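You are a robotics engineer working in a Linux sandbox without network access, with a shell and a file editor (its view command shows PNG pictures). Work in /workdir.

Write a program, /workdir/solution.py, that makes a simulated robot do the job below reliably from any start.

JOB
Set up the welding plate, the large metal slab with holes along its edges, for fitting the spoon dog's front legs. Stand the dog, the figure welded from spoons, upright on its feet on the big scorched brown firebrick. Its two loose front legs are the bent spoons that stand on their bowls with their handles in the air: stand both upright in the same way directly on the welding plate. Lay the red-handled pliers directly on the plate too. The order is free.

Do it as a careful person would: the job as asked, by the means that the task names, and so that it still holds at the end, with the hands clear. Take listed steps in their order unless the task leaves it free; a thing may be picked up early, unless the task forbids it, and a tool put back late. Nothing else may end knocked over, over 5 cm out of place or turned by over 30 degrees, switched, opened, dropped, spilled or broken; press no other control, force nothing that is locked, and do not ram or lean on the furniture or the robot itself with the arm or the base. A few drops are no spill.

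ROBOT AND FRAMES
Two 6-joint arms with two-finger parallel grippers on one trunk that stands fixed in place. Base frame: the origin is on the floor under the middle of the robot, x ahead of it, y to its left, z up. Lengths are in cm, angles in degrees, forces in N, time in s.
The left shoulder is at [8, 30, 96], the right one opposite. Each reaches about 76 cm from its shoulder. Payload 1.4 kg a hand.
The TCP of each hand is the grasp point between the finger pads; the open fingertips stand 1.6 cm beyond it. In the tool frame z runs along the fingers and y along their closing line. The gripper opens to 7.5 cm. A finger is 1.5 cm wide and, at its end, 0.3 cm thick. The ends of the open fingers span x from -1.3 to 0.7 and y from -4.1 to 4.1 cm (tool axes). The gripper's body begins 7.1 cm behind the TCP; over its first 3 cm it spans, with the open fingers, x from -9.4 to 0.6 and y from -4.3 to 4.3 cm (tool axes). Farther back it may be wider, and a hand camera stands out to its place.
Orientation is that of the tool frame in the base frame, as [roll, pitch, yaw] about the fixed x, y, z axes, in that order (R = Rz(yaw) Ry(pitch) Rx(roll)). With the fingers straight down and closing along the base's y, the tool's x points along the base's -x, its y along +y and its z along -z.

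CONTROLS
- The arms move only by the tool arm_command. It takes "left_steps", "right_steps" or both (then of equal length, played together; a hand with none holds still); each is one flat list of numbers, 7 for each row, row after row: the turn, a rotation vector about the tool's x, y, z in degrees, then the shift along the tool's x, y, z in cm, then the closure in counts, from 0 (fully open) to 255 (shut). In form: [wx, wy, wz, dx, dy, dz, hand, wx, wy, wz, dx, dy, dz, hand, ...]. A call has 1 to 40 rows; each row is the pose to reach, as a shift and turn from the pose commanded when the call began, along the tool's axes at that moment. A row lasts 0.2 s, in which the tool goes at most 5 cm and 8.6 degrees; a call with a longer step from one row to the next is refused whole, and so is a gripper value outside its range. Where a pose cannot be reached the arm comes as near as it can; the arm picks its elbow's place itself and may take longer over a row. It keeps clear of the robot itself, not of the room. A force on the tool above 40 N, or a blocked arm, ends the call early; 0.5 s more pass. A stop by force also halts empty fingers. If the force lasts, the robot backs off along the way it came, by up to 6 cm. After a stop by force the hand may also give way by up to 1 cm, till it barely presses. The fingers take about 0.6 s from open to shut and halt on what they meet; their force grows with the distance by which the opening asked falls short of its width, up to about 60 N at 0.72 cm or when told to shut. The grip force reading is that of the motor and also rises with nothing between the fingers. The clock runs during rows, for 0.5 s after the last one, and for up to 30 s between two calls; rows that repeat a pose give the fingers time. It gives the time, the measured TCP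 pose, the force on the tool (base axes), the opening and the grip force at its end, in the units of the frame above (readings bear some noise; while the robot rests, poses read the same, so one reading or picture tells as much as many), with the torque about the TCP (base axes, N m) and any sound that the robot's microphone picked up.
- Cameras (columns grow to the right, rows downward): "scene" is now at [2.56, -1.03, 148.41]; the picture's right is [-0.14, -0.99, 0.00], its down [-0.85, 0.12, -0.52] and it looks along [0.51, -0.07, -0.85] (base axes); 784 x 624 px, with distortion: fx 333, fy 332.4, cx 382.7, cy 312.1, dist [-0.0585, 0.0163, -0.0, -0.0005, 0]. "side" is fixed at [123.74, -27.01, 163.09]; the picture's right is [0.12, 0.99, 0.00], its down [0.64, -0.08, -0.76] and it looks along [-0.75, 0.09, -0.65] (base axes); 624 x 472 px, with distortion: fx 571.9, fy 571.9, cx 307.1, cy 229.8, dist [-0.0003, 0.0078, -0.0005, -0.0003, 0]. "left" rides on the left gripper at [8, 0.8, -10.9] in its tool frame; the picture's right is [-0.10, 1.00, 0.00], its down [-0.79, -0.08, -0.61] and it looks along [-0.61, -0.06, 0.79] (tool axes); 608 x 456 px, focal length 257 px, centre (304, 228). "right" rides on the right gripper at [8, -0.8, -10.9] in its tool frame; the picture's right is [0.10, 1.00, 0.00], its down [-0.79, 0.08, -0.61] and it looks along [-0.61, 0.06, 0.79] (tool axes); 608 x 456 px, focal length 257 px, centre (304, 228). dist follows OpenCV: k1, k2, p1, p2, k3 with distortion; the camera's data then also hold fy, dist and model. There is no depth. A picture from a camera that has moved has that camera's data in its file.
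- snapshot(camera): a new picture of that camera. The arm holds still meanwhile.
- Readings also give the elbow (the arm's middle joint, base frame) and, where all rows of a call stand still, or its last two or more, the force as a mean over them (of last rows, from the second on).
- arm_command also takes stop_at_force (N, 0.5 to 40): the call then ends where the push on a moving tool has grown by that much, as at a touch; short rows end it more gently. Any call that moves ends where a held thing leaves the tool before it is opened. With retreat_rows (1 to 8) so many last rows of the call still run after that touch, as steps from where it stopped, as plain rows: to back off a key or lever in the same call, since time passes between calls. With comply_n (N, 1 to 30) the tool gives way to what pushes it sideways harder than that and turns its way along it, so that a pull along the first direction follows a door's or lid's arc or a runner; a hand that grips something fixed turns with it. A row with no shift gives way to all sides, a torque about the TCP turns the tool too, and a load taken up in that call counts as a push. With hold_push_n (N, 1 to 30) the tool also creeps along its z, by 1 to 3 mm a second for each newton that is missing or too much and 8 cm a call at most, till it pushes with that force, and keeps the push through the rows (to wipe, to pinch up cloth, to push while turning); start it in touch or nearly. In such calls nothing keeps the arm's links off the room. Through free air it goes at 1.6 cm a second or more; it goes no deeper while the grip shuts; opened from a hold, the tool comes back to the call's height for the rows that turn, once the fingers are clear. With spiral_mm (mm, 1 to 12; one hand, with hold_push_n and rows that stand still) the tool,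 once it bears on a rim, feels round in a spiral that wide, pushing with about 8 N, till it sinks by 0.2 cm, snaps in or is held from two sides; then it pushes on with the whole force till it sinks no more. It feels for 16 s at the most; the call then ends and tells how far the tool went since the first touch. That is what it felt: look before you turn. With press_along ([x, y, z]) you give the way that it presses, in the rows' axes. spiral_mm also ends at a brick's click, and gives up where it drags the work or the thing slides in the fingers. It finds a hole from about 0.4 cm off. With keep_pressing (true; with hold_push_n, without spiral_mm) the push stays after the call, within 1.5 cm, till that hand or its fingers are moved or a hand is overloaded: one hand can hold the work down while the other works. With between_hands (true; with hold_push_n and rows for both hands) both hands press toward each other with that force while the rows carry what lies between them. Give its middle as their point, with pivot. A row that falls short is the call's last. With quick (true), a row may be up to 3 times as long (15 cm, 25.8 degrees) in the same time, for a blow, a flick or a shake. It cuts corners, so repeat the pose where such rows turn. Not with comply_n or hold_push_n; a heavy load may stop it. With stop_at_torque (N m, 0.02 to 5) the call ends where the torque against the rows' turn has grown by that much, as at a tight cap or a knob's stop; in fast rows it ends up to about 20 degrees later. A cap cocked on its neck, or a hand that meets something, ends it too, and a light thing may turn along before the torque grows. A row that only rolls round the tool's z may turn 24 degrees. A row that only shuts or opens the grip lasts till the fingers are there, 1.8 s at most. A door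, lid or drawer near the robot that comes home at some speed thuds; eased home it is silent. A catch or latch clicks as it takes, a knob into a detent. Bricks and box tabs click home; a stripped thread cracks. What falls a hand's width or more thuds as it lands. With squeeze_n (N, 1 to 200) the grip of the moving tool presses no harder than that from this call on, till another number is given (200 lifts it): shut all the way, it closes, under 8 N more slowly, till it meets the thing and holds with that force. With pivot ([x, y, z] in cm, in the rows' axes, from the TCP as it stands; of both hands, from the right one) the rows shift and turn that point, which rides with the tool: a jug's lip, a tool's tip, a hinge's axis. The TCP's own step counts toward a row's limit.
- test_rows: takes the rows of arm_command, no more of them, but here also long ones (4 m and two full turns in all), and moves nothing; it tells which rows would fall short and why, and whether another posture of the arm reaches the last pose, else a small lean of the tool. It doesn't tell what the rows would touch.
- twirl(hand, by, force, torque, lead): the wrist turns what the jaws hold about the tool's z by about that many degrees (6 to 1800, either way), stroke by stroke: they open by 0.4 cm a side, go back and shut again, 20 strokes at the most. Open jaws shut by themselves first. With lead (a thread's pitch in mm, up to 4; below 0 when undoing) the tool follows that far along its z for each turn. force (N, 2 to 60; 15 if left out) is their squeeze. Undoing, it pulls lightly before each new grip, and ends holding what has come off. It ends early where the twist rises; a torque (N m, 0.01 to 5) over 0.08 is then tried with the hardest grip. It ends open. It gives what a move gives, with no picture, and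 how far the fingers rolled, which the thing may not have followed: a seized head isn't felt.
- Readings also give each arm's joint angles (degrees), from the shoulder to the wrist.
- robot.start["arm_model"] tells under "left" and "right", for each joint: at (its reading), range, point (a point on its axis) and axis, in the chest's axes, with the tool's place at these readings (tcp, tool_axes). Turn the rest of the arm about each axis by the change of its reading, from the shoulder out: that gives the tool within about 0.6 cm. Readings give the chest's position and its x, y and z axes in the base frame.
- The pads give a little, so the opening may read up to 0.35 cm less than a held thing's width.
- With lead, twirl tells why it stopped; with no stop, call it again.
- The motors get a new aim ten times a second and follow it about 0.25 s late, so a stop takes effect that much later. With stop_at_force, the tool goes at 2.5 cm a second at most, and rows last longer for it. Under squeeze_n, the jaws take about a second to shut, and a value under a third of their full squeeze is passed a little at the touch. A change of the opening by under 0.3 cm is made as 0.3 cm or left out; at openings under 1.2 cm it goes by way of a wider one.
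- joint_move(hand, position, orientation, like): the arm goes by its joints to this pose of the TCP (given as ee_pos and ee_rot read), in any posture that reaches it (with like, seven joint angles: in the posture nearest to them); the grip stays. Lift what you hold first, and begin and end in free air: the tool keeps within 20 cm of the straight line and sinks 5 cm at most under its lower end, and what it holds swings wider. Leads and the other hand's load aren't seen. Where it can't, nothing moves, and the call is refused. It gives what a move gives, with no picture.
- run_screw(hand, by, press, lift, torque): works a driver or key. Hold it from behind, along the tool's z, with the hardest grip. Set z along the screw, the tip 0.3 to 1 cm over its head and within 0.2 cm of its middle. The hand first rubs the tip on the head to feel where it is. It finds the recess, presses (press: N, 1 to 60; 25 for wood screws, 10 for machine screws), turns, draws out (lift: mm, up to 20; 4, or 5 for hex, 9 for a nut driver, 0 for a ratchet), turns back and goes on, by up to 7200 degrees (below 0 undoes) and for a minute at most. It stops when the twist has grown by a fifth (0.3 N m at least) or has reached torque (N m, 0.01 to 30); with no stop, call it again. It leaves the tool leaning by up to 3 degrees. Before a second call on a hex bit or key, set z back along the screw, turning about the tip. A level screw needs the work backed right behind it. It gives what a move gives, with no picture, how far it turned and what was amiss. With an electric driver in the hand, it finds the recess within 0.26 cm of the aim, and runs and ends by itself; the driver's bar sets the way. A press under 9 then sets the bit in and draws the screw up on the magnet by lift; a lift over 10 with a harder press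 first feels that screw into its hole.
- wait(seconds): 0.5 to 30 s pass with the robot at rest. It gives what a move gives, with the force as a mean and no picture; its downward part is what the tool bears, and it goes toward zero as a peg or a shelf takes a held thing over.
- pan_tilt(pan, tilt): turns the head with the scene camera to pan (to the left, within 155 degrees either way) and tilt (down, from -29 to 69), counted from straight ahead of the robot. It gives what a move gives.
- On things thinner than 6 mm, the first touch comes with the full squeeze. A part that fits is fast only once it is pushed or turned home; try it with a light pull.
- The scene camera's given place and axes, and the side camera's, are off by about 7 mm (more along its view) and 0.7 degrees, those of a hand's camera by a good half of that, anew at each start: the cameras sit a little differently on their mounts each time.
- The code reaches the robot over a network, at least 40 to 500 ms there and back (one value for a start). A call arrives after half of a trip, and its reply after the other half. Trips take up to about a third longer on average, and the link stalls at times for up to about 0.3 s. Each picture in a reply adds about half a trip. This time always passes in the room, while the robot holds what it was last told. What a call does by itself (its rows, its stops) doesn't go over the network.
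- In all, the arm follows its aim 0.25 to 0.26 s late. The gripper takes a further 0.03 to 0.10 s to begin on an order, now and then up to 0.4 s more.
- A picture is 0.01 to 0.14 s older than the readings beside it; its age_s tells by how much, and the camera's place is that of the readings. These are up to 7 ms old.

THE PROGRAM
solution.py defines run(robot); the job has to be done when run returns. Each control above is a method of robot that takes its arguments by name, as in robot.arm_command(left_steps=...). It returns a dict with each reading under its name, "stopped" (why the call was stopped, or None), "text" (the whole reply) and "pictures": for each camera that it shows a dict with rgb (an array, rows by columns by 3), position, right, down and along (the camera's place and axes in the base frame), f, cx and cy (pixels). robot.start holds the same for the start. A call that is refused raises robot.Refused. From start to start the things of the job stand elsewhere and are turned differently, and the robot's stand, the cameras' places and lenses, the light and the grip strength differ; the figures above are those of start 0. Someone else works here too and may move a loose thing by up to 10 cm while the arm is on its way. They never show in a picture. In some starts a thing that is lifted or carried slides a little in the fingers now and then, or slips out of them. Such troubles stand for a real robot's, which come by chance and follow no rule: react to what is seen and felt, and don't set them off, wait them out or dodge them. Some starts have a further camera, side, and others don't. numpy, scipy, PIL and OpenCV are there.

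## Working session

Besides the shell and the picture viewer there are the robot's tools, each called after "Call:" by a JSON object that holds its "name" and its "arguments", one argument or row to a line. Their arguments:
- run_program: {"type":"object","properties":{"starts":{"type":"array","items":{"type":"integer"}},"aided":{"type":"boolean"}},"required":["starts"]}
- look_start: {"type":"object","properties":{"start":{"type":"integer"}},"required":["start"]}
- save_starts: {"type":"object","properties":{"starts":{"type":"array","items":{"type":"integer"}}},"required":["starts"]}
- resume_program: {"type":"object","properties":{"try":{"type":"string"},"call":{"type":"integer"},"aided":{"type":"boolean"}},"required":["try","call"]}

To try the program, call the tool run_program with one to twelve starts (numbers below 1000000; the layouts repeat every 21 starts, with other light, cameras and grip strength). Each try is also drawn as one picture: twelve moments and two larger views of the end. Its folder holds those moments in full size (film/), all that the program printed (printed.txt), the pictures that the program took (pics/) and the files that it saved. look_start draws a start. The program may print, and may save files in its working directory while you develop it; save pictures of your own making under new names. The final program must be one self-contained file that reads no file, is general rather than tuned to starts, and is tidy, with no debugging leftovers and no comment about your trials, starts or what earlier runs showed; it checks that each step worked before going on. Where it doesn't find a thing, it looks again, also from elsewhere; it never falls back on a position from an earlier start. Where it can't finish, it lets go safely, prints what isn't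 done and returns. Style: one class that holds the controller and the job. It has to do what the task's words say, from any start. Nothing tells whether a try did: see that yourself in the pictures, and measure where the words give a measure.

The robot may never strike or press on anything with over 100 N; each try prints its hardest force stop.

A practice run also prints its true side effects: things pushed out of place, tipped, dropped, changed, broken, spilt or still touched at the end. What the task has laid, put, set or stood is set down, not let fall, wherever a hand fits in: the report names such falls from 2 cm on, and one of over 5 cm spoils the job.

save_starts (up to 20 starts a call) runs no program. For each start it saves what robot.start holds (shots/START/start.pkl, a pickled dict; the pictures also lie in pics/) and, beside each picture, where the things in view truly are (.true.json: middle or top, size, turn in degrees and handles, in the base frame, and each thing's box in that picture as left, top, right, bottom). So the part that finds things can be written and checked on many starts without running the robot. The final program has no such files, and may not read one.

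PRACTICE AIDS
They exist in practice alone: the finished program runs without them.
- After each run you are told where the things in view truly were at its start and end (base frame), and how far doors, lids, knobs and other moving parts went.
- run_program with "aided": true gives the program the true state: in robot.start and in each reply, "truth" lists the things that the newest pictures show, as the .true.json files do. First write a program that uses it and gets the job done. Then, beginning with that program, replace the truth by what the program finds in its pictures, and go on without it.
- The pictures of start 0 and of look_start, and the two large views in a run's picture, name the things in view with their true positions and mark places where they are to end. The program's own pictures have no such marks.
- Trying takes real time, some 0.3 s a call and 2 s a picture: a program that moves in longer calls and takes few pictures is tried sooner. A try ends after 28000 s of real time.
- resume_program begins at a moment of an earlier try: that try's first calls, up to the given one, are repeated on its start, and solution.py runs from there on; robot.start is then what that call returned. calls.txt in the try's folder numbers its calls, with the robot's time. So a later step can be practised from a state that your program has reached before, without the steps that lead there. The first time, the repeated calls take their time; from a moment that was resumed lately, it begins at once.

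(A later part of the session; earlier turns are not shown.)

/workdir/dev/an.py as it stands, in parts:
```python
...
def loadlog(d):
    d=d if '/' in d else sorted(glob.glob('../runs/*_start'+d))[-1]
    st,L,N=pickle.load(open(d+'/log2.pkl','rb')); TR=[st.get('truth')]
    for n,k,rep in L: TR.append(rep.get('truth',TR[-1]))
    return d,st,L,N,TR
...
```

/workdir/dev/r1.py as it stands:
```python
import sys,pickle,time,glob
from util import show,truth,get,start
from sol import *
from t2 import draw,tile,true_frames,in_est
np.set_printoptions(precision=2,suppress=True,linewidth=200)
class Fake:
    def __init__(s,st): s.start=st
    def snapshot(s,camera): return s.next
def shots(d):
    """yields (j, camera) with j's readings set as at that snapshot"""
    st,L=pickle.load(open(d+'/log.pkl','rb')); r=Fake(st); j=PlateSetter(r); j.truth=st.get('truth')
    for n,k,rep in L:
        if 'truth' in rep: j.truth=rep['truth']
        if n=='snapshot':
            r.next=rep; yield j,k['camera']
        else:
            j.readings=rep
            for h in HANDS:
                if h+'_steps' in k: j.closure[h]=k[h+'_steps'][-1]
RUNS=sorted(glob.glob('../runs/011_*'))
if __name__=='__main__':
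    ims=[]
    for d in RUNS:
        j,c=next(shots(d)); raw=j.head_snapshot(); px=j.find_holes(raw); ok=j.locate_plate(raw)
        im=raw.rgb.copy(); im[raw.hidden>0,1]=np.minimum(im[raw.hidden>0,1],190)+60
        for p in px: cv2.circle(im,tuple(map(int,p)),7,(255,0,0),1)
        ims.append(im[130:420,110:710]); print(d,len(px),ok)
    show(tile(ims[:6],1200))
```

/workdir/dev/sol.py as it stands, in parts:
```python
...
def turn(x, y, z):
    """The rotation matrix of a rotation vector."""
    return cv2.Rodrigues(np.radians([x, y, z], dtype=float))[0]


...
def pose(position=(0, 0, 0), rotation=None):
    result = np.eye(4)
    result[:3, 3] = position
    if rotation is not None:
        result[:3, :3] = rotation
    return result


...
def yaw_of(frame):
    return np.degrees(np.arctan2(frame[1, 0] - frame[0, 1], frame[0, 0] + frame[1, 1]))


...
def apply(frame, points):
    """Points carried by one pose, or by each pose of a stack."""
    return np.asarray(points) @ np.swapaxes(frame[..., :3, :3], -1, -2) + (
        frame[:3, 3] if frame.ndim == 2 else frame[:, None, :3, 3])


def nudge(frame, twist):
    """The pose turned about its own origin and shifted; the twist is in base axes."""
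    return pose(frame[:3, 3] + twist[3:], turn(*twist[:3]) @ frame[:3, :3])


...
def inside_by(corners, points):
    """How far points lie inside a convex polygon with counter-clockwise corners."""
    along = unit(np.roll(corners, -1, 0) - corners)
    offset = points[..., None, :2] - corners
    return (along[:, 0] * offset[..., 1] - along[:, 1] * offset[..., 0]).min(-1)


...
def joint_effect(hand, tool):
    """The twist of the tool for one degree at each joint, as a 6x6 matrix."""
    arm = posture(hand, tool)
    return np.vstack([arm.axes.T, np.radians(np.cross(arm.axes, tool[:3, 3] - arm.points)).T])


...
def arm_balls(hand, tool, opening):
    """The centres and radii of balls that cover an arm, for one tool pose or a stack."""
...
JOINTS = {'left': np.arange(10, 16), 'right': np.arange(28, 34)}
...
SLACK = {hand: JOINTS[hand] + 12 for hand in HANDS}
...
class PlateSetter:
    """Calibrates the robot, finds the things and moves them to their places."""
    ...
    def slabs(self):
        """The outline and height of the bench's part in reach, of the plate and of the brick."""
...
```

```bash
cd /workdir; cat src/p8_motion.py src/p9_job.py
```

```text
    # ------------------------------------------------------------ moving

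    def command(self, hand, poses, openings=None):
        """Plays commanded poses as rows, one each; the fingers may change their opening row by row."""
        closures = [self.closure[hand]] * len(poses) if openings is None else [
            round(255 * (1 - opening / FULL_OPENING)) for opening in openings]
        for first in range(0, len(poses), 40):
            rows = []
            for target, closure in zip(poses[first:first + 40], closures[first:]):
                step = inverse(self.commanded[hand]) @ target
                rows += [float(value) for value in (*turn_of(step[:3, :3]), *step[:3, 3], closure)]
            try:
                self.readings = self.robot.arm_command(**{hand + '_steps': rows})
            except self.robot.Refused as refusal:
                raise Trouble(f'the {hand} arm refused a move: {refusal}') from refusal
            self.commanded[hand], self.closure[hand] = target, closure
            stopped = self.readings['stopped'] or 'out of reach' * ('out of reach' in self.readings['text'])
            if stopped:
                self.commanded[hand] = self.read_pose(hand)
                raise (Slip if 'left the tool' in stopped else Trouble)(f'the {hand} arm stopped: {stopped}')

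    def follow(self, hand, path, speed):
        """Moves the tool through true poses at up to speed cm a row, starting and ending gently."""
        knots = [self.commanded[hand]] + [self.reading_for(hand, tool) for tool in path]
        twists = np.array([twist_between(a, b) for a, b in zip(knots, knots[1:])])
        run = np.r_[0, np.cumsum(np.maximum(np.linalg.norm(twists[:, :3], axis=1) / 2,
                                            np.linalg.norm(twists[:, 3:], axis=1)) + 1e-6)]
        count = int(run[-1] / speed) + 3
        pace = np.minimum(np.minimum(np.arange(1, count + 1), np.arange(count, 0, -1)) * .35, 1)
        places = np.interp(np.cumsum(pace) / pace.sum() * run[-1], run, np.arange(len(knots)))
        starts = np.minimum(places.astype(int), len(twists) - 1)
        self.command(hand, [nudge(knots[i], twists[i] * (place - i)) for i, place in zip(starts, places)])

    def go_straight(self, hand, tool, speed=1.5):
        self.follow(hand, line(self.tool_pose(hand), tool), speed)

    def travel(self, hand, tool, tries=3):
        """Takes an empty hand to a pose on the safest way."""
        try:
            if not alike(self.tool_pose(hand), tool, 1.5, 4):
                self.follow(hand, self.route(hand, self.tool_pose(hand), tool, self.opening(hand))[1], 3.5)
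        except Trouble:
            if tries == 1:
                raise
            self.travel(hand, tool, tries - 1)

    def settle(self, hand, tool):
        """Makes up for what the soft joints fall short of a pose."""
        for _ in range(2):
            miss = twist_between(self.tool_pose(hand), tool)
            if np.linalg.norm(miss[3:]) < .15 or np.linalg.norm(miss[3:]) > 2.5:
                break
            self.command(hand, [nudge(self.commanded[hand], .8 * miss)] * 2)

    def set_opening(self, hand, *openings):
        self.command(hand, [self.commanded[hand]] * (len(openings) + 2), openings + openings[-1:] * 2)

    def touch_down(self, hand, tool):
        """Lowers the hand from just above a pose until it sinks no further."""
        self.go_straight(hand, raised(tool, .9), 1.)
        self.settle(hand, raised(tool, .9))
        heights = [self.tool_pose(hand)[2, 3]]
        while heights[-1] > tool[2, 3] - 2:
            self.command(hand, [raised(self.commanded[hand], -.4)])
            heights.append(self.tool_pose(hand)[2, 3])
            steps = 3 if heights[-1] < tool[2, 3] + .5 else 6
            if len(heights) > steps and heights[-1 - steps] - heights[-1] < .12 * steps:
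                break
        self.note('down', np.array(heights) - tool[2, 3])

    def ease_off(self, hand):
        """Takes the downward push off."""
        self.command(hand, [raised(self.commanded[hand], self.read_pose(hand)[2, 3] - self.commanded[hand][2, 3])] * 2)

    # ------------------------------------------------------------ handling

    def close_views(self):
        """What the head and both hands see, with the clamp hidden since it may stand in front."""
        views = [self.hand_look(hand)[0] for hand in HANDS]
        views.insert(0, self.head_view(self.head_snapshot(), self.state))
        if 'clamp' in self.things:
            for view in views:
                blot(view.hidden, view, self.balls_of('clamp'), 1)
        return views

    def check_others(self, name, views):
        """Makes sure that the things besides the one at hand are still where they were."""
        hidden = np.maximum(self.overview.hidden, views[0].hidden)
        for frame in (self.things[name], self.load_pose() if self.hold else self.things[name]):
            blot(hidden, views[0], self.balls_of(name, frame) + [0, 0, 0, .8], 1)
        pair = [view._replace(hidden=hidden, cache={}) for view in (self.head_view(self.overview, self.state), views[0])]
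        for other in [other for other in self.things if other not in {name, *self.unseen, *self.doubted}]:
            before, now = (shape_score([view], self.models[other].parts, self.things[other][None], 1.2)[0] for view in pair)
            self.note('other', other, before, now)
            if before > .15 and now < before / 3:
                self.doubted.add(other)
                self.find(other, views)
                raise Trouble(f'the {other} seems to have been moved')

    def approach(self, move):
        """Brings the open hand in front of a thing, and finds the thing exactly from there."""
        name, hand, grasp = move.name, move.hand, move.grasp
        self.set_opening(hand, grasp.opening)
        self.travel(hand, self.things[name] @ grasp.frame @ pose((0, 0, -STANDOFF)))
        views = self.close_views()
        found = self.fit(self.models[name], views, self.things[name], (0, 0, 3, .5, .5, 0), (2.5, 1.5, 1., .8), 120, .005)
        self.note('near', name, found.score, found.frame)
        if found.score < found.model.search.score * .85 or not alike(found.frame, self.things[name], 1.5, 15):
            self.find(name, views)
            raise Trouble(f'the {name} is no longer where it was')
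        self.things[name] = found.frame
        self.check_others(name, views)

    def grip(self, move):
        name, hand, grasp = move.name, move.hand, move.grasp
        tool = self.things[name] @ grasp.frame
        if apply(tool, FINGERTIPS)[:, 2].min() < self.ground_under(tool[:3, 3]) + .5:
            self.touch_down(hand, tool)
        else:
            self.go_straight(hand, tool)
            self.settle(hand, tool)
        self.set_opening(hand, *np.arange(grasp.opening - .7, grasp.widths[0], -.7), 0)
        self.things[name] = self.things[name] @ grasp.twist
        self.hold, self.load = move, inverse(self.tool_pose(hand)) @ self.things[name]
        self.note('gripped', name, self.opening(hand), self.things[name])
        if not self.width_fits():
            self.let_go()
            raise Trouble(f'the fingers have not shut on the {name} properly')

    def width_fits(self):
        """Whether the shut fingers stand as far apart as the held thing is wide."""
        least_width, most_width = self.hold.grasp.widths
        return least_width <= self.opening(self.hold.hand) <= most_width

    def load_pose(self):
        return self.tool_pose(self.hold.hand) @ self.load

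    def load_height(self):
        """How high the held thing's lowest part is above what lies beneath it."""
        balls = self.balls_of(self.hold.name, self.load_pose())
        return (balls[:, 2] - self.ground_under(balls)).min()

    def lift(self):
        hand = self.hold.hand
        above = drawn_in(hand, self.tool_pose(hand), 1, LIFT)
        self.go_straight(hand, raised(above, .5), 1.)
        self.settle(hand, above)

    def measure_load(self, views):
        """Measures how the held thing sits in the fingers, where it may have slid down or swung.
        Tells whether the pictures show it."""
        name, tool = self.hold.name, self.tool_pose(self.hold.hand)

        def score(model):
            return lambda tools, sigma: shape_score(views, model.parts, tools @ self.load, sigma)

        def refined(start, model=self.models[name]):
            return Fit(*climb(score(model), start, (2, 4, 2, .4, .25, .4), (3, 2, 1.2, .8), self.rng,
                              stiffness=.003, count=120), model)

        slid = [nudge(tool, np.r_[swing * tool[:3, 1], -drop * UP])
                for drop in (0, .8, 1.6, 2.4) for swing in range(-32, 33, 8) if drop or swing]
        slid.sort(key=lambda start: -score(self.models[name])(start[None], 3)[0])
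        found, other = best_fit(refined(tool, form) for form in MODELS[name]), best_fit(map(refined, slid[:3]))
        if other.score > 1.15 * found.score + .01:
            found = other
        self.note('load', name, found.score, found.frame @ self.load)
        seen = found.score >= found.model.search.score * .7
        if seen:
            self.load, self.models[name] = inverse(tool) @ found.frame @ self.load, found.model
        return seen

    def check_load(self):
        """Makes sure that the thing hangs in the fingers."""
        views = self.close_views()
        seen = self.measure_load(views)
        if self.load_height() < .5 or not (seen or self.width_fits()):
            raise Trouble(f'the {self.hold.name} does not hang in the fingers')
        self.check_others(self.hold.name, views)

    def route_with_load(self, goal):
        name, hand = self.hold.name, self.hold.hand
        return self.route(hand, self.tool_pose(hand), drawn_in(hand, goal @ inverse(self.load), 1, LIFT),
                          self.opening(hand), name, self.load)

    def goal_for_load(self):
        """The best of the move's goals for the thing as it really sits in the fingers."""
        move = self.hold
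        choices = self.goal_choices(move.name, move.hand, move.grasp._replace(frame=inverse(self.load)),
                                    move.goals, move.costs, 6)
        cost, goal = min(((cost + self.route_with_load(goal)[0], goal) for cost, goal in choices),
                         key=lambda entry: entry[0], default=(np.inf, None))
        self.note('goal', cost, goal)
        if cost >= 2 * RULED_OUT:
            raise Trouble(f'the {move.name} cannot be set down as it is held')
        return goal

    def carry(self, goal):
        """Takes the held thing to just above a pose."""
        path = self.route_with_load(goal)[1]
        self.follow(self.hold.hand, path, 2.)
        self.settle(self.hold.hand, path[-1])

    def set_down(self, goal):
        """Stands the held thing at a pose and lets go of it. The dog tips forward easily, so the
        front finger stays close to its tail while the fingers open."""
        name, hand = self.hold.name, self.hold.hand
        self.touch_down(hand, goal @ inverse(self.load))
        self.ease_off(hand)
        self.things[name] = goal
        self.dropped.discard(name)
        self.note('landed', name, self.load_pose())
        if name == 'dog' and tilt_of(goal) < 10:
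            self.set_opening(hand, .7)
            self.command(hand, [pose(.5 * goal[:3, 0]) @ self.commanded[hand]] * 2)
        self.let_go()
        self.note('released', name)

    def let_go(self):
        hand, opening = self.hold.hand, self.hold.grasp.opening
        self.hold = None
        self.set_opening(hand, *np.arange(max(self.opening(hand), .7) + .5, opening, .35), opening)

    def back_off(self, hand, distance):
        self.go_straight(hand, self.tool_pose(hand) @ pose((0, 0, -distance)))

    def make(self, move):
        """Takes a thing to a goal, and chooses the goal anew where the thing has slid on the way."""
        self.approach(move)
        self.grip(move)
        self.lift()
        self.check_load()
        for _ in range(3):
            goal, load = self.goal_for_load(), self.load
            self.carry(goal)
            self.check_load()
            if alike(load, self.load, 1.5, 7):
                break
        self.set_down(goal)
        self.back_off(move.hand, STANDOFF)

    def put_back(self):
        """Returns the held thing to where it was taken from."""
        place = self.things[self.hold.name]
        if not alike(self.load_pose(), place, 5, 30):
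            self.carry(place)
        self.set_down(place)

    def put_down_here(self):
        self.set_down(raised(self.load_pose(), -self.load_height()))

    def recover(self, move, trouble):
        """Ends a move that went wrong, with the hand empty and clear."""
        for remedy in (self.put_back, self.put_down_here):
            if self.hold and not isinstance(trouble, Slip):
                try:
                    remedy()
                except Trouble as further_trouble:
                    trouble = further_trouble
        if self.hold and isinstance(trouble, Slip):
            self.things[move.name] = raised(self.load_pose(), -self.load_height())
            self.dropped.add(move.name)
        if self.hold:
            self.let_go()
        self.back_off(move.hand, 4)

    # ------------------------------------------------------------ the job

    def start_up(self):
        """Lifts the hands out of the head's view and calibrates the cameras and the arms."""
        for hand in HANDS:
            start = self.tool_pose(hand)
            back = pose((-6, 0, 6)) @ start
            high = pose((27, 1.2 * ARM_BASE[hand][1], 105), pointing(0, 25))
            self.follow(hand, np.concatenate([line(start, back), sweep(hand, back, high), sweep(hand, high, REST[hand])]), 3.5)
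        for pan, tilt in HEAD_AIMS:
            self.readings = self.robot.pan_tilt(pan=pan, tilt=tilt)
            picture = self.head_snapshot()
            if self.locate_plate(picture):
                break
        else:
            raise Trouble('the welding plate was not found')
        self.set_overview(picture)
        for hand in HANDS:
            for lookout in (*LOOKOUTS[hand], REST[hand]):
                self.follow(hand, sweep(hand, self.tool_pose(hand), lookout), 3.5)
                if lookout is not REST[hand]:
                    self.hand_look(hand)

    def move_things(self):
        """Makes one move after another, and looks at the whole bench after each."""
        while True:
            self.survey()
            move = self.next_move()
            if move is None:
                return
            self.attempts[move.name] += 1
            self.note('move', move)
            try:
                self.make(move)
            except Trouble as trouble:
                self.note('trouble', trouble)
                self.recover(move, trouble)

    def work(self):
        try:
            self.start_up()
            self.move_things()
        except Trouble as trouble:
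            print(f'Cannot go on: {trouble}.')
        for name, support in SUPPORTS.items():
            if not self.in_place(name):
                print(f'Not done: the {name} has not been seen in its place on the {support}.')


def run(robot):
    PlateSetter(robot).work()
```

```bash
cd /workdir; for s in 114 107 113 115 119 112; do echo "== $s"; ls runs/019_start$s | head -20; cat runs/019_start$s/printed.txt 2>/dev/null | cut -c1-200 | tail -20; done; cat dev/hook2.py
```

```text
== 114
calls.txt
film
film.png
pics
printed.txt
solution.py
== 107
pics
printed.txt
solution.py
35 the dog does not hang in the fingers
== 113
pics
printed.txt
solution.py
== 115
pics
printed.txt
solution.py
== 119
calls.txt
film
film.png
log2.pkl
pics
printed.txt
solution.py
176 the brick seems to have been moved
== 112
calls.txt
film
film.png
log2.pkl
pics
printed.txt
solution.py
210 the dog seems to have been moved


# ======== dev helpers
import pickle, time, traceback
np.set_printoptions(precision=2,suppress=True,linewidth=200)
OFF={'leg':('bent spoon leg',(-.45,0)),'dog':('spoon dog',(5,0)),'pliers':('pliers',(0,1.)),'brick':('scorched firebrick',(1.7,.7))}
class Spy:
    def __init__(s,r): s.r=r; s.start=r.start; s.Refused=r.Refused; s.log=[]; s.truth=r.start.get('truth'); s.n=0
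    def __getattr__(s,n):
        def f(**k):
            rep=getattr(s.r,n)(**k); s.n+=1
            if 'truth' in rep: s.truth=rep['truth']
            q=dict(rep)
            if q.get('pictures'): q['pictures']={c:{a:b for a,b in p.items() if a!='rgb'} for c,p in q['pictures'].items()}
            s.log.append((n,k,q)); return rep
        return f
class X(PlateSetter):
    notes=[]
    def note(s,*a):
        s.notes.append((s.robot.n,time.process_time(),tuple(tuple(x._replace(grasp=tuple(x.grasp)))[:5] if isinstance(x,Move) else str(x) if isinstance(x,Exception) else x for x in a),s.state.copy(),dict(s.things),None if s.load is None else s.load.copy()))
        if a[0]=='trouble': print(s.robot.n,a[1])
    def head_snapshot(s):
        s.note('head',s.covariance.copy()); return super().head_snapshot()
def run(robot):
    r=Spy(robot); s=X(r)
    try: s.work()
    except Exception: print(traceback.format_exc()[-600:])
    st={k:v for k,v in r.start.items() if k!='pictures'}
    pickle.dump((st,r.log,s.notes),open('log2.pkl','wb'))
```

```bash
cd /workdir; for s in 114 107 113 115 119 112; do echo "== $s"; ls -la --time-style=full-iso runs/019_start$s | cut -c24-; ls runs/019_start$s/pics | wc -l; ls -lat --time-style=full-iso runs/019_start$s/pics | sed -n '2p;$p' | cut -c24-; done; tail -8 runs/019_start114/calls.txt | cut -c1-200
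```

```text
== 114

nt    4096 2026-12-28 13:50:37.102234737 +0000 .
nt    4096 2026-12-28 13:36:49.770243851 +0000 ..
nt    1812 1970-01-01 00:00:00.000000000 +0000 calls.txt
nt    4096 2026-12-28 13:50:36.586234743 +0000 film
nt 1434427 1970-01-01 00:00:00.000000000 +0000 film.png
nt    4096 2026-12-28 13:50:21.454234909 +0000 pics
nt       0 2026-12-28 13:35:57.353100125 +0000 printed.txt
nt   79981 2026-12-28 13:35:56.297739699 +0000 solution.py
68
t   4096 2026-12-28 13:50:37.102234737 +0000 ..
t 735796 1970-01-01 00:00:00.000000000 +0000 102_scene.png
== 107

nt  4096 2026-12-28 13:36:50.534243842 +0000 .
nt  4096 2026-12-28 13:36:49.770243851 +0000 ..
nt 12288 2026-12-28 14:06:01.238224557 +0000 .link
nt  4096 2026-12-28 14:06:01.238224557 +0000 pics
nt    40 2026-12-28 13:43:06.542239700 +0000 printed.txt
nt 79981 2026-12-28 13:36:49.179000262 +0000 solution.py
144
t   4096 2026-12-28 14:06:01.238224557 +0000 .
t 425330 1970-01-01 00:00:00.000000000 +0000 221_right.png
== 113

nt  4096 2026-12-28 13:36:24.642244128 +0000 .
nt  4096 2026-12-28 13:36:49.770243851 +0000 ..
nt 12288 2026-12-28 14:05:45.066224735 +0000 .link
nt  4096 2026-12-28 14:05:45.062224735 +0000 pics
nt     0 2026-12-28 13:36:24.334244131 +0000 printed.txt
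nt 79981 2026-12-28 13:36:23.322986110 +0000 solution.py
144
t   4096 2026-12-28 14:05:45.062224735 +0000 .
t 389457 1970-01-01 00:00:00.000000000 +0000 220_right.png
== 115

nt  4096 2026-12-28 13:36:24.278244132 +0000 .
nt  4096 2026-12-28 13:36:49.770243851 +0000 ..
nt 12288 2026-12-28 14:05:39.614224795 +0000 .link
nt  4096 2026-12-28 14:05:39.610224795 +0000 pics
nt     0 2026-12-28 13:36:23.997881862 +0000 printed.txt
nt 79981 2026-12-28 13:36:22.980337661 +0000 solution.py
144
t   4096 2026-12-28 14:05:39.610224795 +0000 .
t 446993 1970-01-01 00:00:00.000000000 +0000 210_right.png
== 119

nt    4096 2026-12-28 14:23:37.318212923 +0000 .
nt    4096 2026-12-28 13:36:49.770243851 +0000 ..
nt    5748 1970-01-01 00:00:00.000000000 +0000 calls.txt
nt    4096 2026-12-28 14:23:37.238212924 +0000 film
nt 1425749 1970-01-01 00:00:00.000000000 +0000 film.png
nt 1708470 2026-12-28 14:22:59.018213345 +0000 log2.pkl
nt   12288 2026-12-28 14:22:45.046213499 +0000 pics
nt      39 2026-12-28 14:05:26.294224942 +0000 printed.txt
nt   79981 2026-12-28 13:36:23.151978450 +0000 solution.py
184
t   4096 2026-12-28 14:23:37.318212923 +0000 ..
t 499461 1970-01-01 00:00:00.000000000 +0000 285_right.png
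== 112

nt    4096 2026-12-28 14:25:03.758211971 +0000 .
nt    4096 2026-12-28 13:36:49.770243851 +0000 ..
nt    6120 1970-01-01 00:00:00.000000000 +0000 calls.txt
nt    4096 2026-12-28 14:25:03.686211971 +0000 film
nt 1457051 1970-01-01 00:00:00.000000000 +0000 film.png
nt 1860915 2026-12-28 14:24:26.906212377 +0000 log2.pkl
nt   12288 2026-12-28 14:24:11.286212549 +0000 pics
nt      37 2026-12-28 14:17:28.230216989 +0000 printed.txt
nt   79981 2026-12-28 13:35:55.869982193 +0000 solution.py
196
t   4096 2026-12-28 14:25:03.758211971 +0000 ..
t 388299 1970-01-01 00:00:00.000000000 +0000 303_right.png
78 185.6 s arm_command
79 186.6 s arm_command
80 187.6 s arm_command
81 188.8 s arm_command
82 192.0 s arm_command
83 194.2 s arm_command
84 199.2 s arm_command
85 199.4 s snapshot
```

```bash
cd /workdir/dev; export OMP_NUM_THREADS=1 OPENBLAS_NUM_THREADS=1; cat an.py | head -80; python an.py 119 112 | cut -c1-220
```

```text
import sys,pickle,glob,json
from r1 import *
from t2 import OFF
def loadlog(d):
    d=d if '/' in d else sorted(glob.glob('../runs/*_start'+d))[-1]
    st,L,N=pickle.load(open(d+'/log2.pkl','rb')); TR=[st.get('truth')]
    for n,k,rep in L: TR.append(rep.get('truth',TR[-1]))
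    return d,st,L,N,TR
def est2true(state,TR):
    c=get(TR[0],'welding plate')[0]['centre']; x,y,z,yaw=state[PLATE]
    return standing(c[0],c[1],87,0)@inverse(standing(x,y,87+z,yaw))
def cmp(F,kind,T,E):
    """error of estimated frame against the nearest true thing: dx dy dz dyaw | est tilt/true tilt"""
    if F is None or kind not in OFF or T is None: return ''
    G=E@F; c=apply(G,np.array([-OFF[kind][1][0],-OFF[kind][1][1],{'leg':6.1,'dog':9.2,'pliers':.8,'brick':1.5}[kind]]))
    ts=get(T,OFF[kind][0])
    if not ts: return '(unseen)'
    t=min(ts,key=lambda t:np.linalg.norm(c-t['centre'])); d=c-t['centre']
    return '%.1f,%.1f,%.1f y%.0f t%.0f/%.0f'%(*d,(yaw_of(G)-t['yaw']-90*(kind=='brick')+180)%360-180,tilt_of(G),t['tilt'])
def report(d,found=False):
    d,st,L,N,TR=loadlog(d); print(d,len(L),'cpu',round(N[-1][1])); line_=''
    for n,t,a,state,things,load in N:
        E=est2true(state,TR) if TR[0] else None; T=TR[n]; k=a[0]
        if k=='found':
            if found or a[2]<SEARCHES[KINDS[a[1]]].score+.04: line_+=' [%s %.2f %s]'%(a[1][:3],a[2],cmp(a[3],KINDS[a[1]],T,E))
        elif k=='move':
            if line_: print(line_)
            c,name,hand,g,goal=a[1]; tl=things[name]@g[0]
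            line_='%d %s%s %.1f az%d l%d w%.1f (%d,%d)>(%d,%d):'%(n,name[:3],hand[0].upper(),c,np.degrees(np.arctan2(tl[1,2],tl[0,2])),180-tilt_of(tl),g[2][0],*things[name][:2,3],*goal[:2,3])
        elif k=='near': line_+=' near %.2f %s;'%(a[2],cmp(a[3],KINDS[a[1]],T,E))
        elif k=='gripped': line_+=' w%.2f %s;'%(a[2],cmp(a[3],KINDS[a[1]],T,E))
        elif k=='load': line_+=' load %.2f %s;'%(a[2],cmp(a[3],KINDS[a[1]],T,E))
        elif k=='goal': line_+=' g%.1f%s;'%(a[1],'' if a[2] is None else '(%d,%d)'%tuple(a[2][:2,3]))
        elif k=='down': line_+=' dn%d %.1f;'%(len(a[1]),a[1][-1])
        elif k=='landed': line_+=' land %s;'%cmp(a[2],KINDS[a[1]],T,E)
        elif k=='released': line_+=' rel %s;'%cmp(things[a[1]],KINDS[a[1]],T,E)
        elif k=='trouble': line_+=' !!%d %s'%(n,a[1])
        elif k=='other':
            if a[2]>.15 and a[3]<a[2]*.55: line_+=' o[%s %.2f>%.2f]'%(a[1][:3],a[2],a[3])
        elif k not in('head','carry','goal'): line_+=' %s;'%(a,)
    print(line_)
if __name__=='__main__':
    for d in sys.argv[1:]:
        if d!='-f': report(d,'-f' in sys.argv)
../runs/019_start119 257 cpu 344
17 dogR 1.3 az-55 l48 w0.0 (53,-30)>(58,-9): near 0.30 -0.0,-0.2,-0.0 y-2 t0/0; w0.19 -0.1,-0.2,-0.0 y-3 t0/1; load 0.29 -0.2,0.0,0.1 y-2 t1/1; g0.8(58,-9); load 0.29 -0.1,-0.2,0.2 y-1 t1/2; dn5 0.0; land 0.4,-0.4,0.1 y-
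53 firL 3.1 az4 l55 w0.0 (47,21)>(45,-19): near 0.42 0.2,-0.0,-0.0 y-0 t0/0; w0.14 0.1,0.1,-0.0 y-1 t0/1; load 0.40 0.2,-0.1,-0.0 y-0 t1/1; g2.6(45,-19); load 0.39 0.1,0.1,-0.0 y-0 t0/1; dn6 0.0; land -0.0,-0.0,-0.0 y0 t
87 firR 0.7 az-43 l36 w0.0 (45,-19)>(56,-39): near 0.51 0.1,0.1,-0.0 y-2 t0/0; w0.12 0.0,0.1,-0.0 y-0 t0/0; load 0.51 0.1,0.1,0.1 y-2 t1/0; g0.2(55,-36); load 0.48 0.1,0.2,0.2 y-2 t2/1; dn4 0.4; land 0.2,0.2,0.3 y-2 t1/1
118 secR 1.7 az74 l55 w0.0 (49,10)>(44,-45): near 0.36 0.3,0.1,-0.0 y-2 t0/0; w0.14 0.1,0.0,-0.0 y-2 t0/0; load 0.36 0.3,0.0,0.0 y-0 t1/1; g0.8(44,-45); load 0.43 0.4,0.0,0.0 y1 t1/0; dn6 -0.1; land 0.4,0.2,-0.0 y-0 t1/0
151 pliL 2.3 az-59 l46 w0.8 (58,18)>(44,-24): near 0.50 -0.0,-0.1,0.0 y1 t0/1; dn6 0.5; w1.34 -0.5,-0.1,0.0 y2 t0/1; load 0.28 -0.5,0.2,0.1 y2 t2/0; g1.5(43,-24); load 0.37 -0.2,0.2,0.5 y-1 t1/5; o[bri 0.34>0.02] [bri 0.
207 pliL 3.5 az-60 l46 w0.8 (60,18)>(43,-27): near 0.50 0.2,0.1,0.1 y-1 t0/1; dn6 0.5; w1.37 -0.4,0.1,0.1 y1 t0/1; load 0.35 0.0,0.0,0.3 y-4 t3/1; g2.3(43,-27); load 0.38 0.2,0.3,0.3 y-3 t0/4; dn4 0.2; land -0.1,0.2,0.2 
../runs/019_start112 273 cpu 336
17 dogR 1.2 az-56 l55 w0.0 (53,-29)>(58,-8): near 0.29 0.1,-0.3,0.1 y-2 t0/0; w0.17 -0.0,-0.0,0.1 y-1 t0/0; load 0.30 -0.1,-0.2,0.0 y-1 t1/1; g0.5(58,-8); load 0.26 0.4,-0.1,0.0 y-0 t3/3; dn5 -0.2; land 0.5,-0.2,-0.2 y-1
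53 firL 3.0 az3 l55 w0.0 (47,22)>(45,-19): near 0.39 0.2,0.2,-0.0 y-2 t0/0; w0.12 0.0,0.6,-0.0 y-0 t0/0; load 0.37 0.0,0.2,0.2 y-1 t2/0; g2.7(45,-17); load 0.36 0.1,0.1,-0.2 y-1 t1/3; dn7 -0.1; land 0.0,0.2,-0.1 y-0 t1/3
86 firR 0.7 az-41 l36 w0.0 (45,-16)>(47,-42): near 0.47 0.2,0.2,-0.0 y-1 t0/0; w0.14 0.1,0.2,-0.0 y0 t0/0; load 0.51 0.2,0.1,0.1 y-2 t1/0; g0.2(56,-36); load 0.43 0.3,0.1,0.2 y-3 t1/1; dn5 0.2; land 0.3,0.0,0.2 y-3 t1/2;
120 secL 3.0 az-46 l55 w0.0 (49,10)>(45,-19): near 0.37 0.4,0.3,-0.1 y2 t0/0; w0.12 0.2,0.3,-0.1 y1 t0/0; load 0.37 0.3,0.4,-0.0 y-1 t2/1; g2.6(45,-19); load 0.40 0.3,0.3,-0.0 y0 t1/1; dn4 -0.1; land 0.5,0.5,-0.0 y0 t1/0
153 secR 0.8 az-35 l36 w0.0 (45,-19)>(44,-45): near 0.48 0.3,0.3,0.0 y-0 t0/0; w0.12 0.3,0.4,0.0 y-0 t0/0; load 0.48 0.3,0.3,0.0 y1 t1/1; g0.2(44,-45); load 0.49 0.2,0.2,0.2 y0 t2/2; dn6 -0.0; land 0.3,0.3,0.0 y0 t0/1; r
185 pliL 2.3 az-69 l43 w0.8 (58,19)>(44,-23): near 0.49 0.0,0.2,0.0 y0 t0/1; dn5 0.3; w1.33 -0.1,0.2,0.0 y1 t0/1; load 0.38 0.2,0.2,0.1 y-3 t2/1; g1.6(43,-23); load 0.30 -0.1,0.1,0.5 y-1 t1/3; o[bri 0.23>0.10] o[dog 0.27
235 pliL 2.5 az-61 l46 w0.8 (60,19)>(44,-26): near 0.48 0.7,0.6,-0.0 y-7 t0/1; dn5 0.5; w1.39 0.2,0.6,-0.0 y-3 t0/1; load 0.32 0.5,0.2,0.1 y-6 t1/1; g1.5(44,-26); load 0.31 1.2,0.2,0.0 y-12 t2/2; dn4 0.1; land 0.9,0.1,-0
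```

```bash
cd /workdir/dev; export OMP_NUM_THREADS=1 OPENBLAS_NUM_THREADS=1; cat tr.py; python tr.py 119 160 180 left brick | cut -c1-250; python tr.py 112 196 212 left brick | cut -c1-250
```

```text
from an import *
def trace(d,a,b,hand,kind):
    d,st,L,N,TR=loadlog(d)
    for n in range(a,b+1):
        name,k,rep=L[n-1]
        if name=='snapshot': continue
        ts=get(TR[n],OFF[kind][0]); p=np.array(rep[hand+'_ee_pos']); t=min(ts,key=lambda t:np.linalg.norm(p-t['centre'])) if ts else None
        print(n,'t%.1f'%rep['time_s'],'rows',len(k.get(hand+'_steps',[]))//7,p,'w',rep[hand+'_gripper_width'],'g',rep[hand+'_gripper_force'],'Fz',rep[hand+'_contact_force'][2],t and (t['centre'],t['yaw'],t['tilt'],t['foot_top_z'][0]),(rep['stopped'] or '')[:40],[l for l in rep['text'].split('\n') if 'reach' in l or 'sound' in l or 'heard' in l])
if __name__=='__main__': trace(sys.argv[1],int(sys.argv[2]),int(sys.argv[3]),sys.argv[4],sys.argv[5])
160 t472.0 rows 1 [57.51 20.43 87.18] w 2.93 g 0.1 Fz 2.0 ([56.9, -8.2, 88.5], -90.0, 0, 87.0)  []
161 t473.6 rows 1 [57.54 20.36 87.08] w 2.93 g 0.5 Fz 3.7 ([56.9, -8.2, 88.5], -90.0, 0, 87.0)  []
162 t475.2 rows 1 [57.54 20.35 87.04] w 2.93 g 0.4 Fz 7.1 ([56.9, -8.2, 88.5], -90.0, 0, 87.0)  []
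163 t476.8 rows 1 [57.53 20.36 87.01] w 2.95 g 0.5 Fz 8.0 ([56.9, -8.2, 88.5], -90.0, 0, 87.0)  []
164 t480.1 rows 6 [57.42 20.35 86.76] w 1.34 g 55.5 Fz 6.0 ([56.9, -8.2, 88.5], -90.0, 0, 87.0)  []
165 t483.1 rows 8 [55.56 20.71 88.19] w 1.34 g 55.0 Fz -2.6 ([56.9, -8.2, 88.5], -90.0, 0, 87.0)  []
166 t484.9 rows 2 [56.1  20.65 89.57] w 1.34 g 55.3 Fz -3.4 ([56.9, -8.2, 88.5], -90.0, 0, 87.0)  []
167 t486.7 rows 2 [56.4  20.75 89.71] w 1.34 g 54.6 Fz -2.9 ([56.9, -8.2, 88.5], -90.0, 0, 87.0)  []
171 t504.3 rows 28 [ 39.84 -20.09  91.08] w 1.34 g 55.2 Fz 0.3 ([57.6, -11.1, 88.5], -74.0, 0, 87.0)  []
172 t506.1 rows 2 [ 40.11 -20.5   90.53] w 1.32 g 55.2 Fz -3.4 ([57.6, -11.1, 88.5], -74.0, 0, 87.0)  []
173 t507.9 rows 2 [ 40.25 -20.96  90.8 ] w 1.32 g 55.2 Fz -3.9 ([57.7, -11.2, 88.5], -74.0, 0, 87.0)  []
177 t529.0 rows 31 [55.4  20.68 89.68] w 1.32 g 54.8 Fz 0.6 ([57.7, -11.2, 88.5], -73.0, 0, 87.0)  []
178 t560.1 rows 2 [55.94 20.57 89.73] w 1.32 g 54.9 Fz -1.1 ([57.7, -11.2, 88.5], -73.0, 0, 87.0)  []
179 t591.2 rows 2 [55.99 20.37 89.75] w 1.32 g 54.9 Fz -1.2 ([57.7, -11.2, 88.5], -73.0, 0, 87.0)  []
180 t593.9 rows 6 [56.   20.38 87.33] w 1.32 g 54.9 Fz -1.6 ([57.7, -11.2, 88.5], -73.0, 0, 87.0)  []
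196 t640.4 rows 1 [57.37 20.64 87.54] w 2.93 g 0.5 Fz 4.0 ([56.9, -8.2, 88.5], -90.0, 0, 87.0)  []
197 t642.3 rows 1 [57.38 20.64 87.53] w 2.93 g 1.0 Fz 5.7 ([56.9, -8.2, 88.5], -90.0, 0, 87.0)  []
198 t645.3 rows 6 [57.34 20.58 87.4 ] w 1.33 g 59.7 Fz 4.7 ([56.9, -8.2, 88.5], -90.0, 0, 87.0)  []
199 t648.3 rows 7 [55.69 20.89 88.94] w 1.33 g 59.9 Fz -2.5 ([56.9, -8.2, 88.5], -90.0, 0, 87.0)  []
200 t650.2 rows 2 [55.85 20.9  89.83] w 1.33 g 60.1 Fz -3.9 ([56.9, -8.2, 88.5], -90.0, 0, 87.0)  []
201 t652.4 rows 2 [56.45 20.79 90.28] w 1.33 g 59.7 Fz -3.7 ([56.9, -8.2, 88.5], -90.0, 0, 87.0)  []
205 t671.6 rows 28 [ 39.97 -20.59  92.7 ] w 1.33 g 60.6 Fz 3.8 ([57.4, -10.4, 88.5], -78.0, 0, 87.0)  []
206 t673.6 rows 2 [ 40.27 -21.01  92.64] w 1.33 g 59.4 Fz 1.6 ([57.4, -10.4, 88.5], -78.0, 0, 87.0)  []
207 t675.6 rows 2 [ 40.24 -21.04  92.64] w 1.33 g 60.0 Fz 1.3 ([57.4, -10.4, 88.5], -78.0, 0, 87.0)  []
211 t695.0 rows 36 [55.5  20.91 89.69] w 1.33 g 60.3 Fz -4.3 ([57.4, -10.4, 88.5], -78.0, 0, 87.0)  []
212 t697.0 rows 2 [55.85 20.78 90.11] w 1.33 g 60.5 Fz -2.6 ([57.4, -10.4, 88.5], -78.0, 0, 87.0)  []
```

View /workdir/runs/019_start119/film.png

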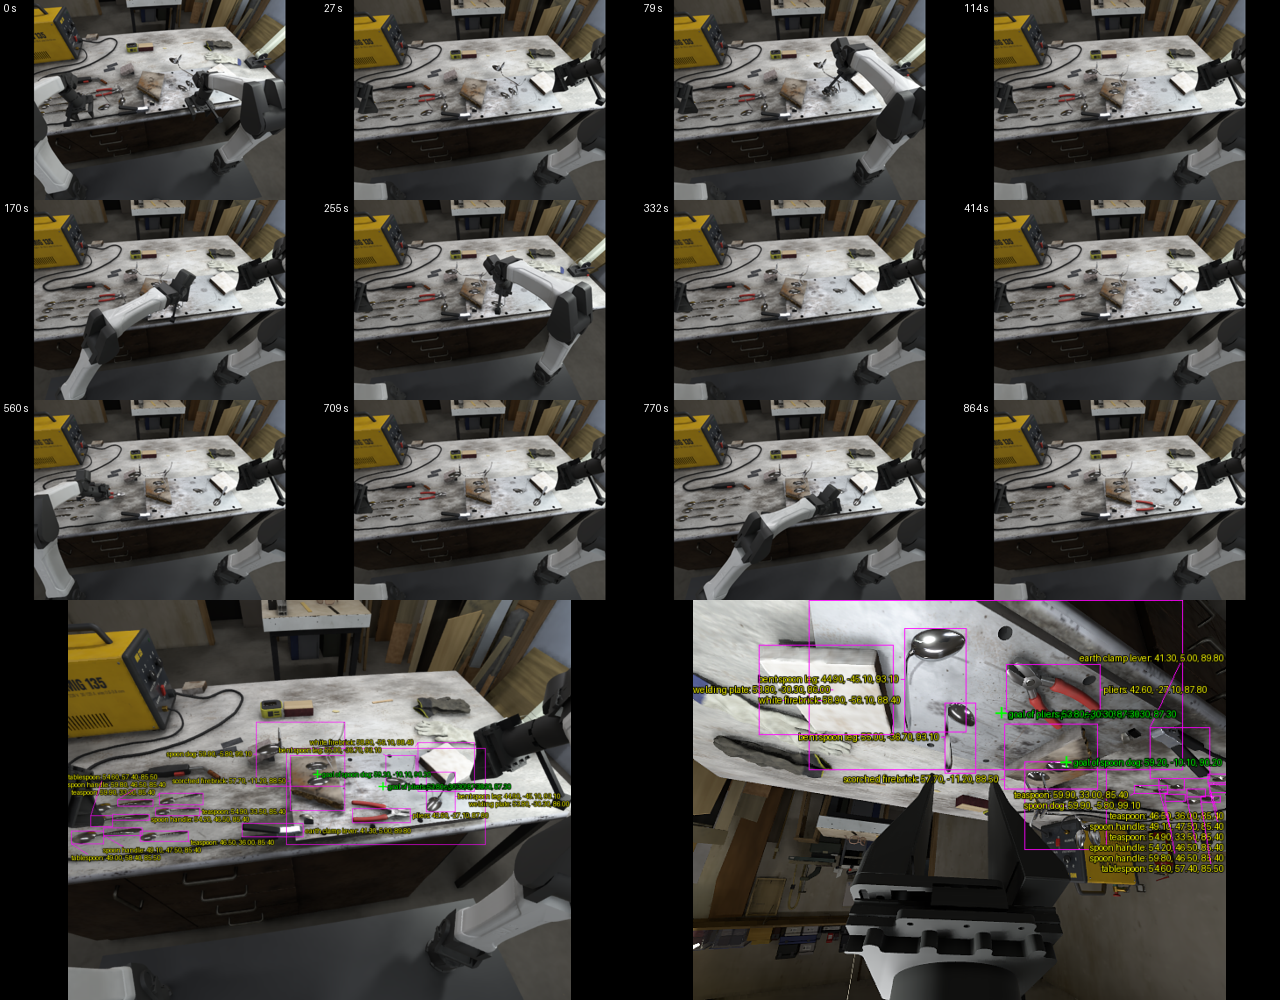

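```bash
cd /workdir/dev; export OMP_NUM_THREADS=1 OPENBLAS_NUM_THREADS=1; cat > pc.py <<'E'
from an import *
# replays commanded path of a call: pose of each row, and clearance of load/hand to the brick
def rows_of(L,n,hand):
    # commanded pose at start of call n: integrate from the beginning
    return None
def commanded_paths(st,L,hand):
    def rd(r): return pose(r[hand+'_ee_pos'],Rotation.from_euler('xyz',r[hand+'_ee_rot'],degrees=True).as_matrix())
    c=rd(st); out={}
    for n,(name,k,rep) in enumerate(L,1):
        if name=='arm_command' and hand+'_steps' in k:
            R=np.reshape(k[hand+'_steps'],(-1,7)); P=[c@pose(r[3:6],turn(*r[:3])) for r in R]
            out[n]=(c,P); c=P[-1]
            if rep['stopped'] or 'out of reach' in rep['text']: c=rd(rep)
    return out
if __name__=='__main__':
    d,st,L,N,TR=loadlog(sys.argv[1]); n=int(sys.argv[2]); hand=sys.argv[3]; name=sys.argv[4]
    c,P=commanded_paths(st,L,hand)[n]
    note=[x for x in N if x[0]<n][-1]; _,_,a,state,things,load=note
    class R_: start=st
    s=PlateSetter(R_()); s.state=state; s.things=things
    corners,top=s.slabs()['brick']; print(corners,top, s.slabs()['plate'][1])
    B=s.models[name].balls
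    for p in [c]+P:
        t=nudge(p,joint_effect(hand,p)@state[JOINTS[hand]]+state[SLACK[hand]])
        pts=apply(t@load,B[:,:3]); g=np.maximum(-inside_by(corners,pts),pts[:,2]-top)-B[:,3]
        cen,rad=arm_balls(hand,t,1.3); h=np.maximum(-inside_by(corners,cen),cen[:,2]-top)-rad
        print(t[:3,3],'yaw %.0f'%yaw_of(t@load),'load gap %.1f'%g.min(),pts[g.argmin()],'hand gap %.1f'%h.min(),h.argmin())
E
python pc.py 119 171 left pliers; python pc.py 112 205 left pliers
```

```text
[[ 69.16  -4.26]
 [ 55.88   0.6 ]
 [ 44.63 -10.75]
 [ 63.8  -18.03]] 89.78332535379066 86.56149061255788
[56.88 20.28 91.29] yaw -89 load gap 9.4 [59.14 10.22 90.57] hand gap 15.0 12
[56.56 20.4  91.11] yaw -89 load gap 9.5 [58.85 10.35 90.28] hand gap 15.0 12
[55.93 20.63 90.78] yaw -88 load gap 9.5 [58.27 10.62 89.74] hand gap 15.1 12
[55.93 20.63 92.75] yaw -88 load gap 9.5 [58.27 10.62 91.71] hand gap 15.1 12
[55.49 19.42 93.43] yaw -89 load gap 8.2 [57.78  9.4  92.38] hand gap 14.4 12
[54.82 17.57 93.43] yaw -89 load gap 6.2 [57.02  7.53 92.37] hand gap 13.0 13
[54.16 15.73 93.43] yaw -90 load gap 4.2 [56.26  5.67 92.36] hand gap 11.9 4
[53.49 13.89 93.43] yaw -90 load gap 2.2 [55.51  3.81 92.35] hand gap 10.0 4
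[52.82 12.04 93.43] yaw -91 load gap 1.5 [54.77  2.99 92.31] hand gap 8.5 0
[52.15 10.2  93.43] yaw -91 load gap 1.3 [54.04  2.18 92.28] hand gap 7.4 0
[51.48  8.37 93.43] yaw -92 load gap 1.2 [53.34  1.36 92.24] hand gap 6.6 0
[50.82  6.53 93.43] yaw -92 load gap 1.1 [52.66  0.55 92.21] hand gap 5.8 0
[50.15  4.69 93.43] yaw -93 load gap 1.1 [51.94 -1.3  92.21] hand gap 4.9 0
[49.48  2.86 93.43] yaw -93 load gap 1.1 [51.22 -3.15 92.2 ] hand gap 4.1 0
[48.82  1.02 93.43] yaw -94 load gap 1.1 [50.5 -5.  92.2] hand gap 3.3 0
[48.15 -0.81 93.43] yaw -94 load gap 1.1 [49.79 -6.84 92.19] hand gap 2.7 0
[47.49 -2.64 93.43] yaw -95 load gap 1.1 [49.07 -8.69 92.18] hand gap 2.7 4
[46.82 -4.48 93.43] yaw -95 load gap 1.1 [ 48.35 -10.53  92.18] hand gap 2.1 4
[46.16 -6.31 93.43] yaw -96 load gap 1.1 [ 47.64 -12.38  92.17] hand gap 2.1 4
[45.5  -8.14 93.43] yaw -96 load gap 1.1 [ 46.92 -14.22  92.16] hand gap 2.1 4
[44.83 -9.97 93.43] yaw -97 load gap 1.6 [ 48.01 -13.39  92.17] hand gap 2.1 4
[ 44.17 -11.8   93.43] yaw -97 load gap 1.6 [ 47.58 -14.38  92.16] hand gap 2.1 4
[ 43.5  -13.63  93.43] yaw -98 load gap 1.8 [ 47.59 -13.62  92.15] hand gap 2.8 0
[ 42.84 -15.46  93.43] yaw -98 load gap 1.8 [ 47.78 -10.14  92.13] hand gap 3.7 1
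[ 42.17 -17.29  93.43] yaw -99 load gap 1.8 [ 47.16 -12.01  92.14] hand gap 4.6 18
[ 41.51 -19.12  93.43] yaw -99 load gap 1.8 [ 46.55 -13.88  92.15] hand gap 3.9 18
[ 40.85 -20.95  93.43] yaw -100 load gap 3.7 [ 45.93 -15.75  92.16] hand gap 3.9 18
[ 40.72 -21.29  92.42] yaw -100 load gap 4.0 [ 45.82 -16.1   91.15] hand gap 2.9 18
[ 40.72 -21.29  91.73] yaw -100 load gap 4.0 [ 45.82 -16.1   90.46] hand gap 2.6 18
[[ 69.11  -2.75]
 [ 55.71   1.74]
 [ 44.77  -9.91]
 [ 64.13 -16.67]] 89.9180827105967 86.80467605751042
[56.38 21.55 91.54] yaw -94 load gap 9.2 [58.12 11.39 90.79] hand gap 15.1 11
[56.04 21.62 91.26] yaw -94 load gap 9.2 [57.79 11.48 90.43] hand gap 15.2 11
[55.48 21.76 91.04] yaw -94 load gap 9.1 [57.24 11.62 90.07] hand gap 15.4 11
[55.48 21.76 93.  ] yaw -94 load gap 9.1 [57.24 11.62 92.03] hand gap 15.4 11
[54.98 20.39 93.47] yaw -94 load gap 7.7 [56.7  10.25 92.49] hand gap 14.6 12
[54.32 18.58 93.47] yaw -94 load gap 5.7 [56.    8.44 92.48] hand gap 12.6 12
[53.67 16.78 93.47] yaw -95 load gap 3.8 [55.3   6.63 92.46] hand gap 11.8 4
[53.01 14.97 93.47] yaw -95 load gap 2.2 [54.59  4.82 92.45] hand gap 10.0 4
[52.36 13.17 93.47] yaw -95 load gap 1.8 [53.89  3.01 92.44] hand gap 8.5 0
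[51.7  11.37 93.47] yaw -95 load gap 1.5 [53.29  2.23 92.4 ] hand gap 7.5 0
[51.04  9.56 93.47] yaw -96 load gap 1.3 [52.69  1.46 92.37] hand gap 6.8 0
[50.39  7.76 93.47] yaw -96 load gap 1.2 [52.11  0.68 92.34] hand gap 6.0 0
[49.73  5.95 93.47] yaw -96 load gap 1.1 [51.53 -0.1  92.31] hand gap 5.3 0
[49.07  4.14 93.47] yaw -97 load gap 1.1 [50.85 -1.92 92.3 ] hand gap 4.5 0
[48.41  2.33 93.47] yaw -97 load gap 1.1 [50.16 -3.73 92.29] hand gap 3.8 0
[47.76  0.52 93.47] yaw -97 load gap 1.1 [49.48 -5.55 92.29] hand gap 3.0 0
[47.1  -1.29 93.47] yaw -97 load gap 1.1 [48.79 -7.36 92.28] hand gap 2.4 0
[46.44 -3.1  93.47] yaw -98 load gap 1.1 [48.1  -9.18 92.27] hand gap 2.4 0
[45.78 -4.91 93.47] yaw -98 load gap 1.1 [ 47.42 -11.    92.27] hand gap 2.1 4
[45.12 -6.73 93.47] yaw -98 load gap 1.1 [ 46.73 -12.82  92.26] hand gap 2.1 4
[44.46 -8.54 93.47] yaw -98 load gap 1.5 [ 47.92 -12.02  92.28] hand gap 2.1 4
[ 43.8  -10.36  93.47] yaw -99 load gap 1.6 [ 47.52 -12.99  92.27] hand gap 2.1 4
[ 43.14 -12.18  93.47] yaw -99 load gap 1.7 [ 47.39 -13.1   92.25] hand gap 2.4 0
[ 42.47 -14.    93.47] yaw -99 load gap 1.7 [ 47.13 -13.18  92.25] hand gap 3.5 1
[ 41.81 -15.82  93.47] yaw -99 load gap 1.8 [ 47.21 -10.56  92.23] hand gap 4.5 6
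[ 41.15 -17.64  93.47] yaw -100 load gap 1.8 [ 46.57 -12.41  92.24] hand gap 4.9 18
[ 40.49 -19.46  93.47] yaw -100 load gap 3.2 [ 45.93 -14.25  92.25] hand gap 4.1 18
[ 40.36 -19.81  92.47] yaw -100 load gap 3.5 [ 45.81 -14.6   91.25] hand gap 3.9 18
[ 40.36 -19.81  91.78] yaw -100 load gap 3.5 [ 45.81 -14.6   90.56] hand gap 3.9 18
```

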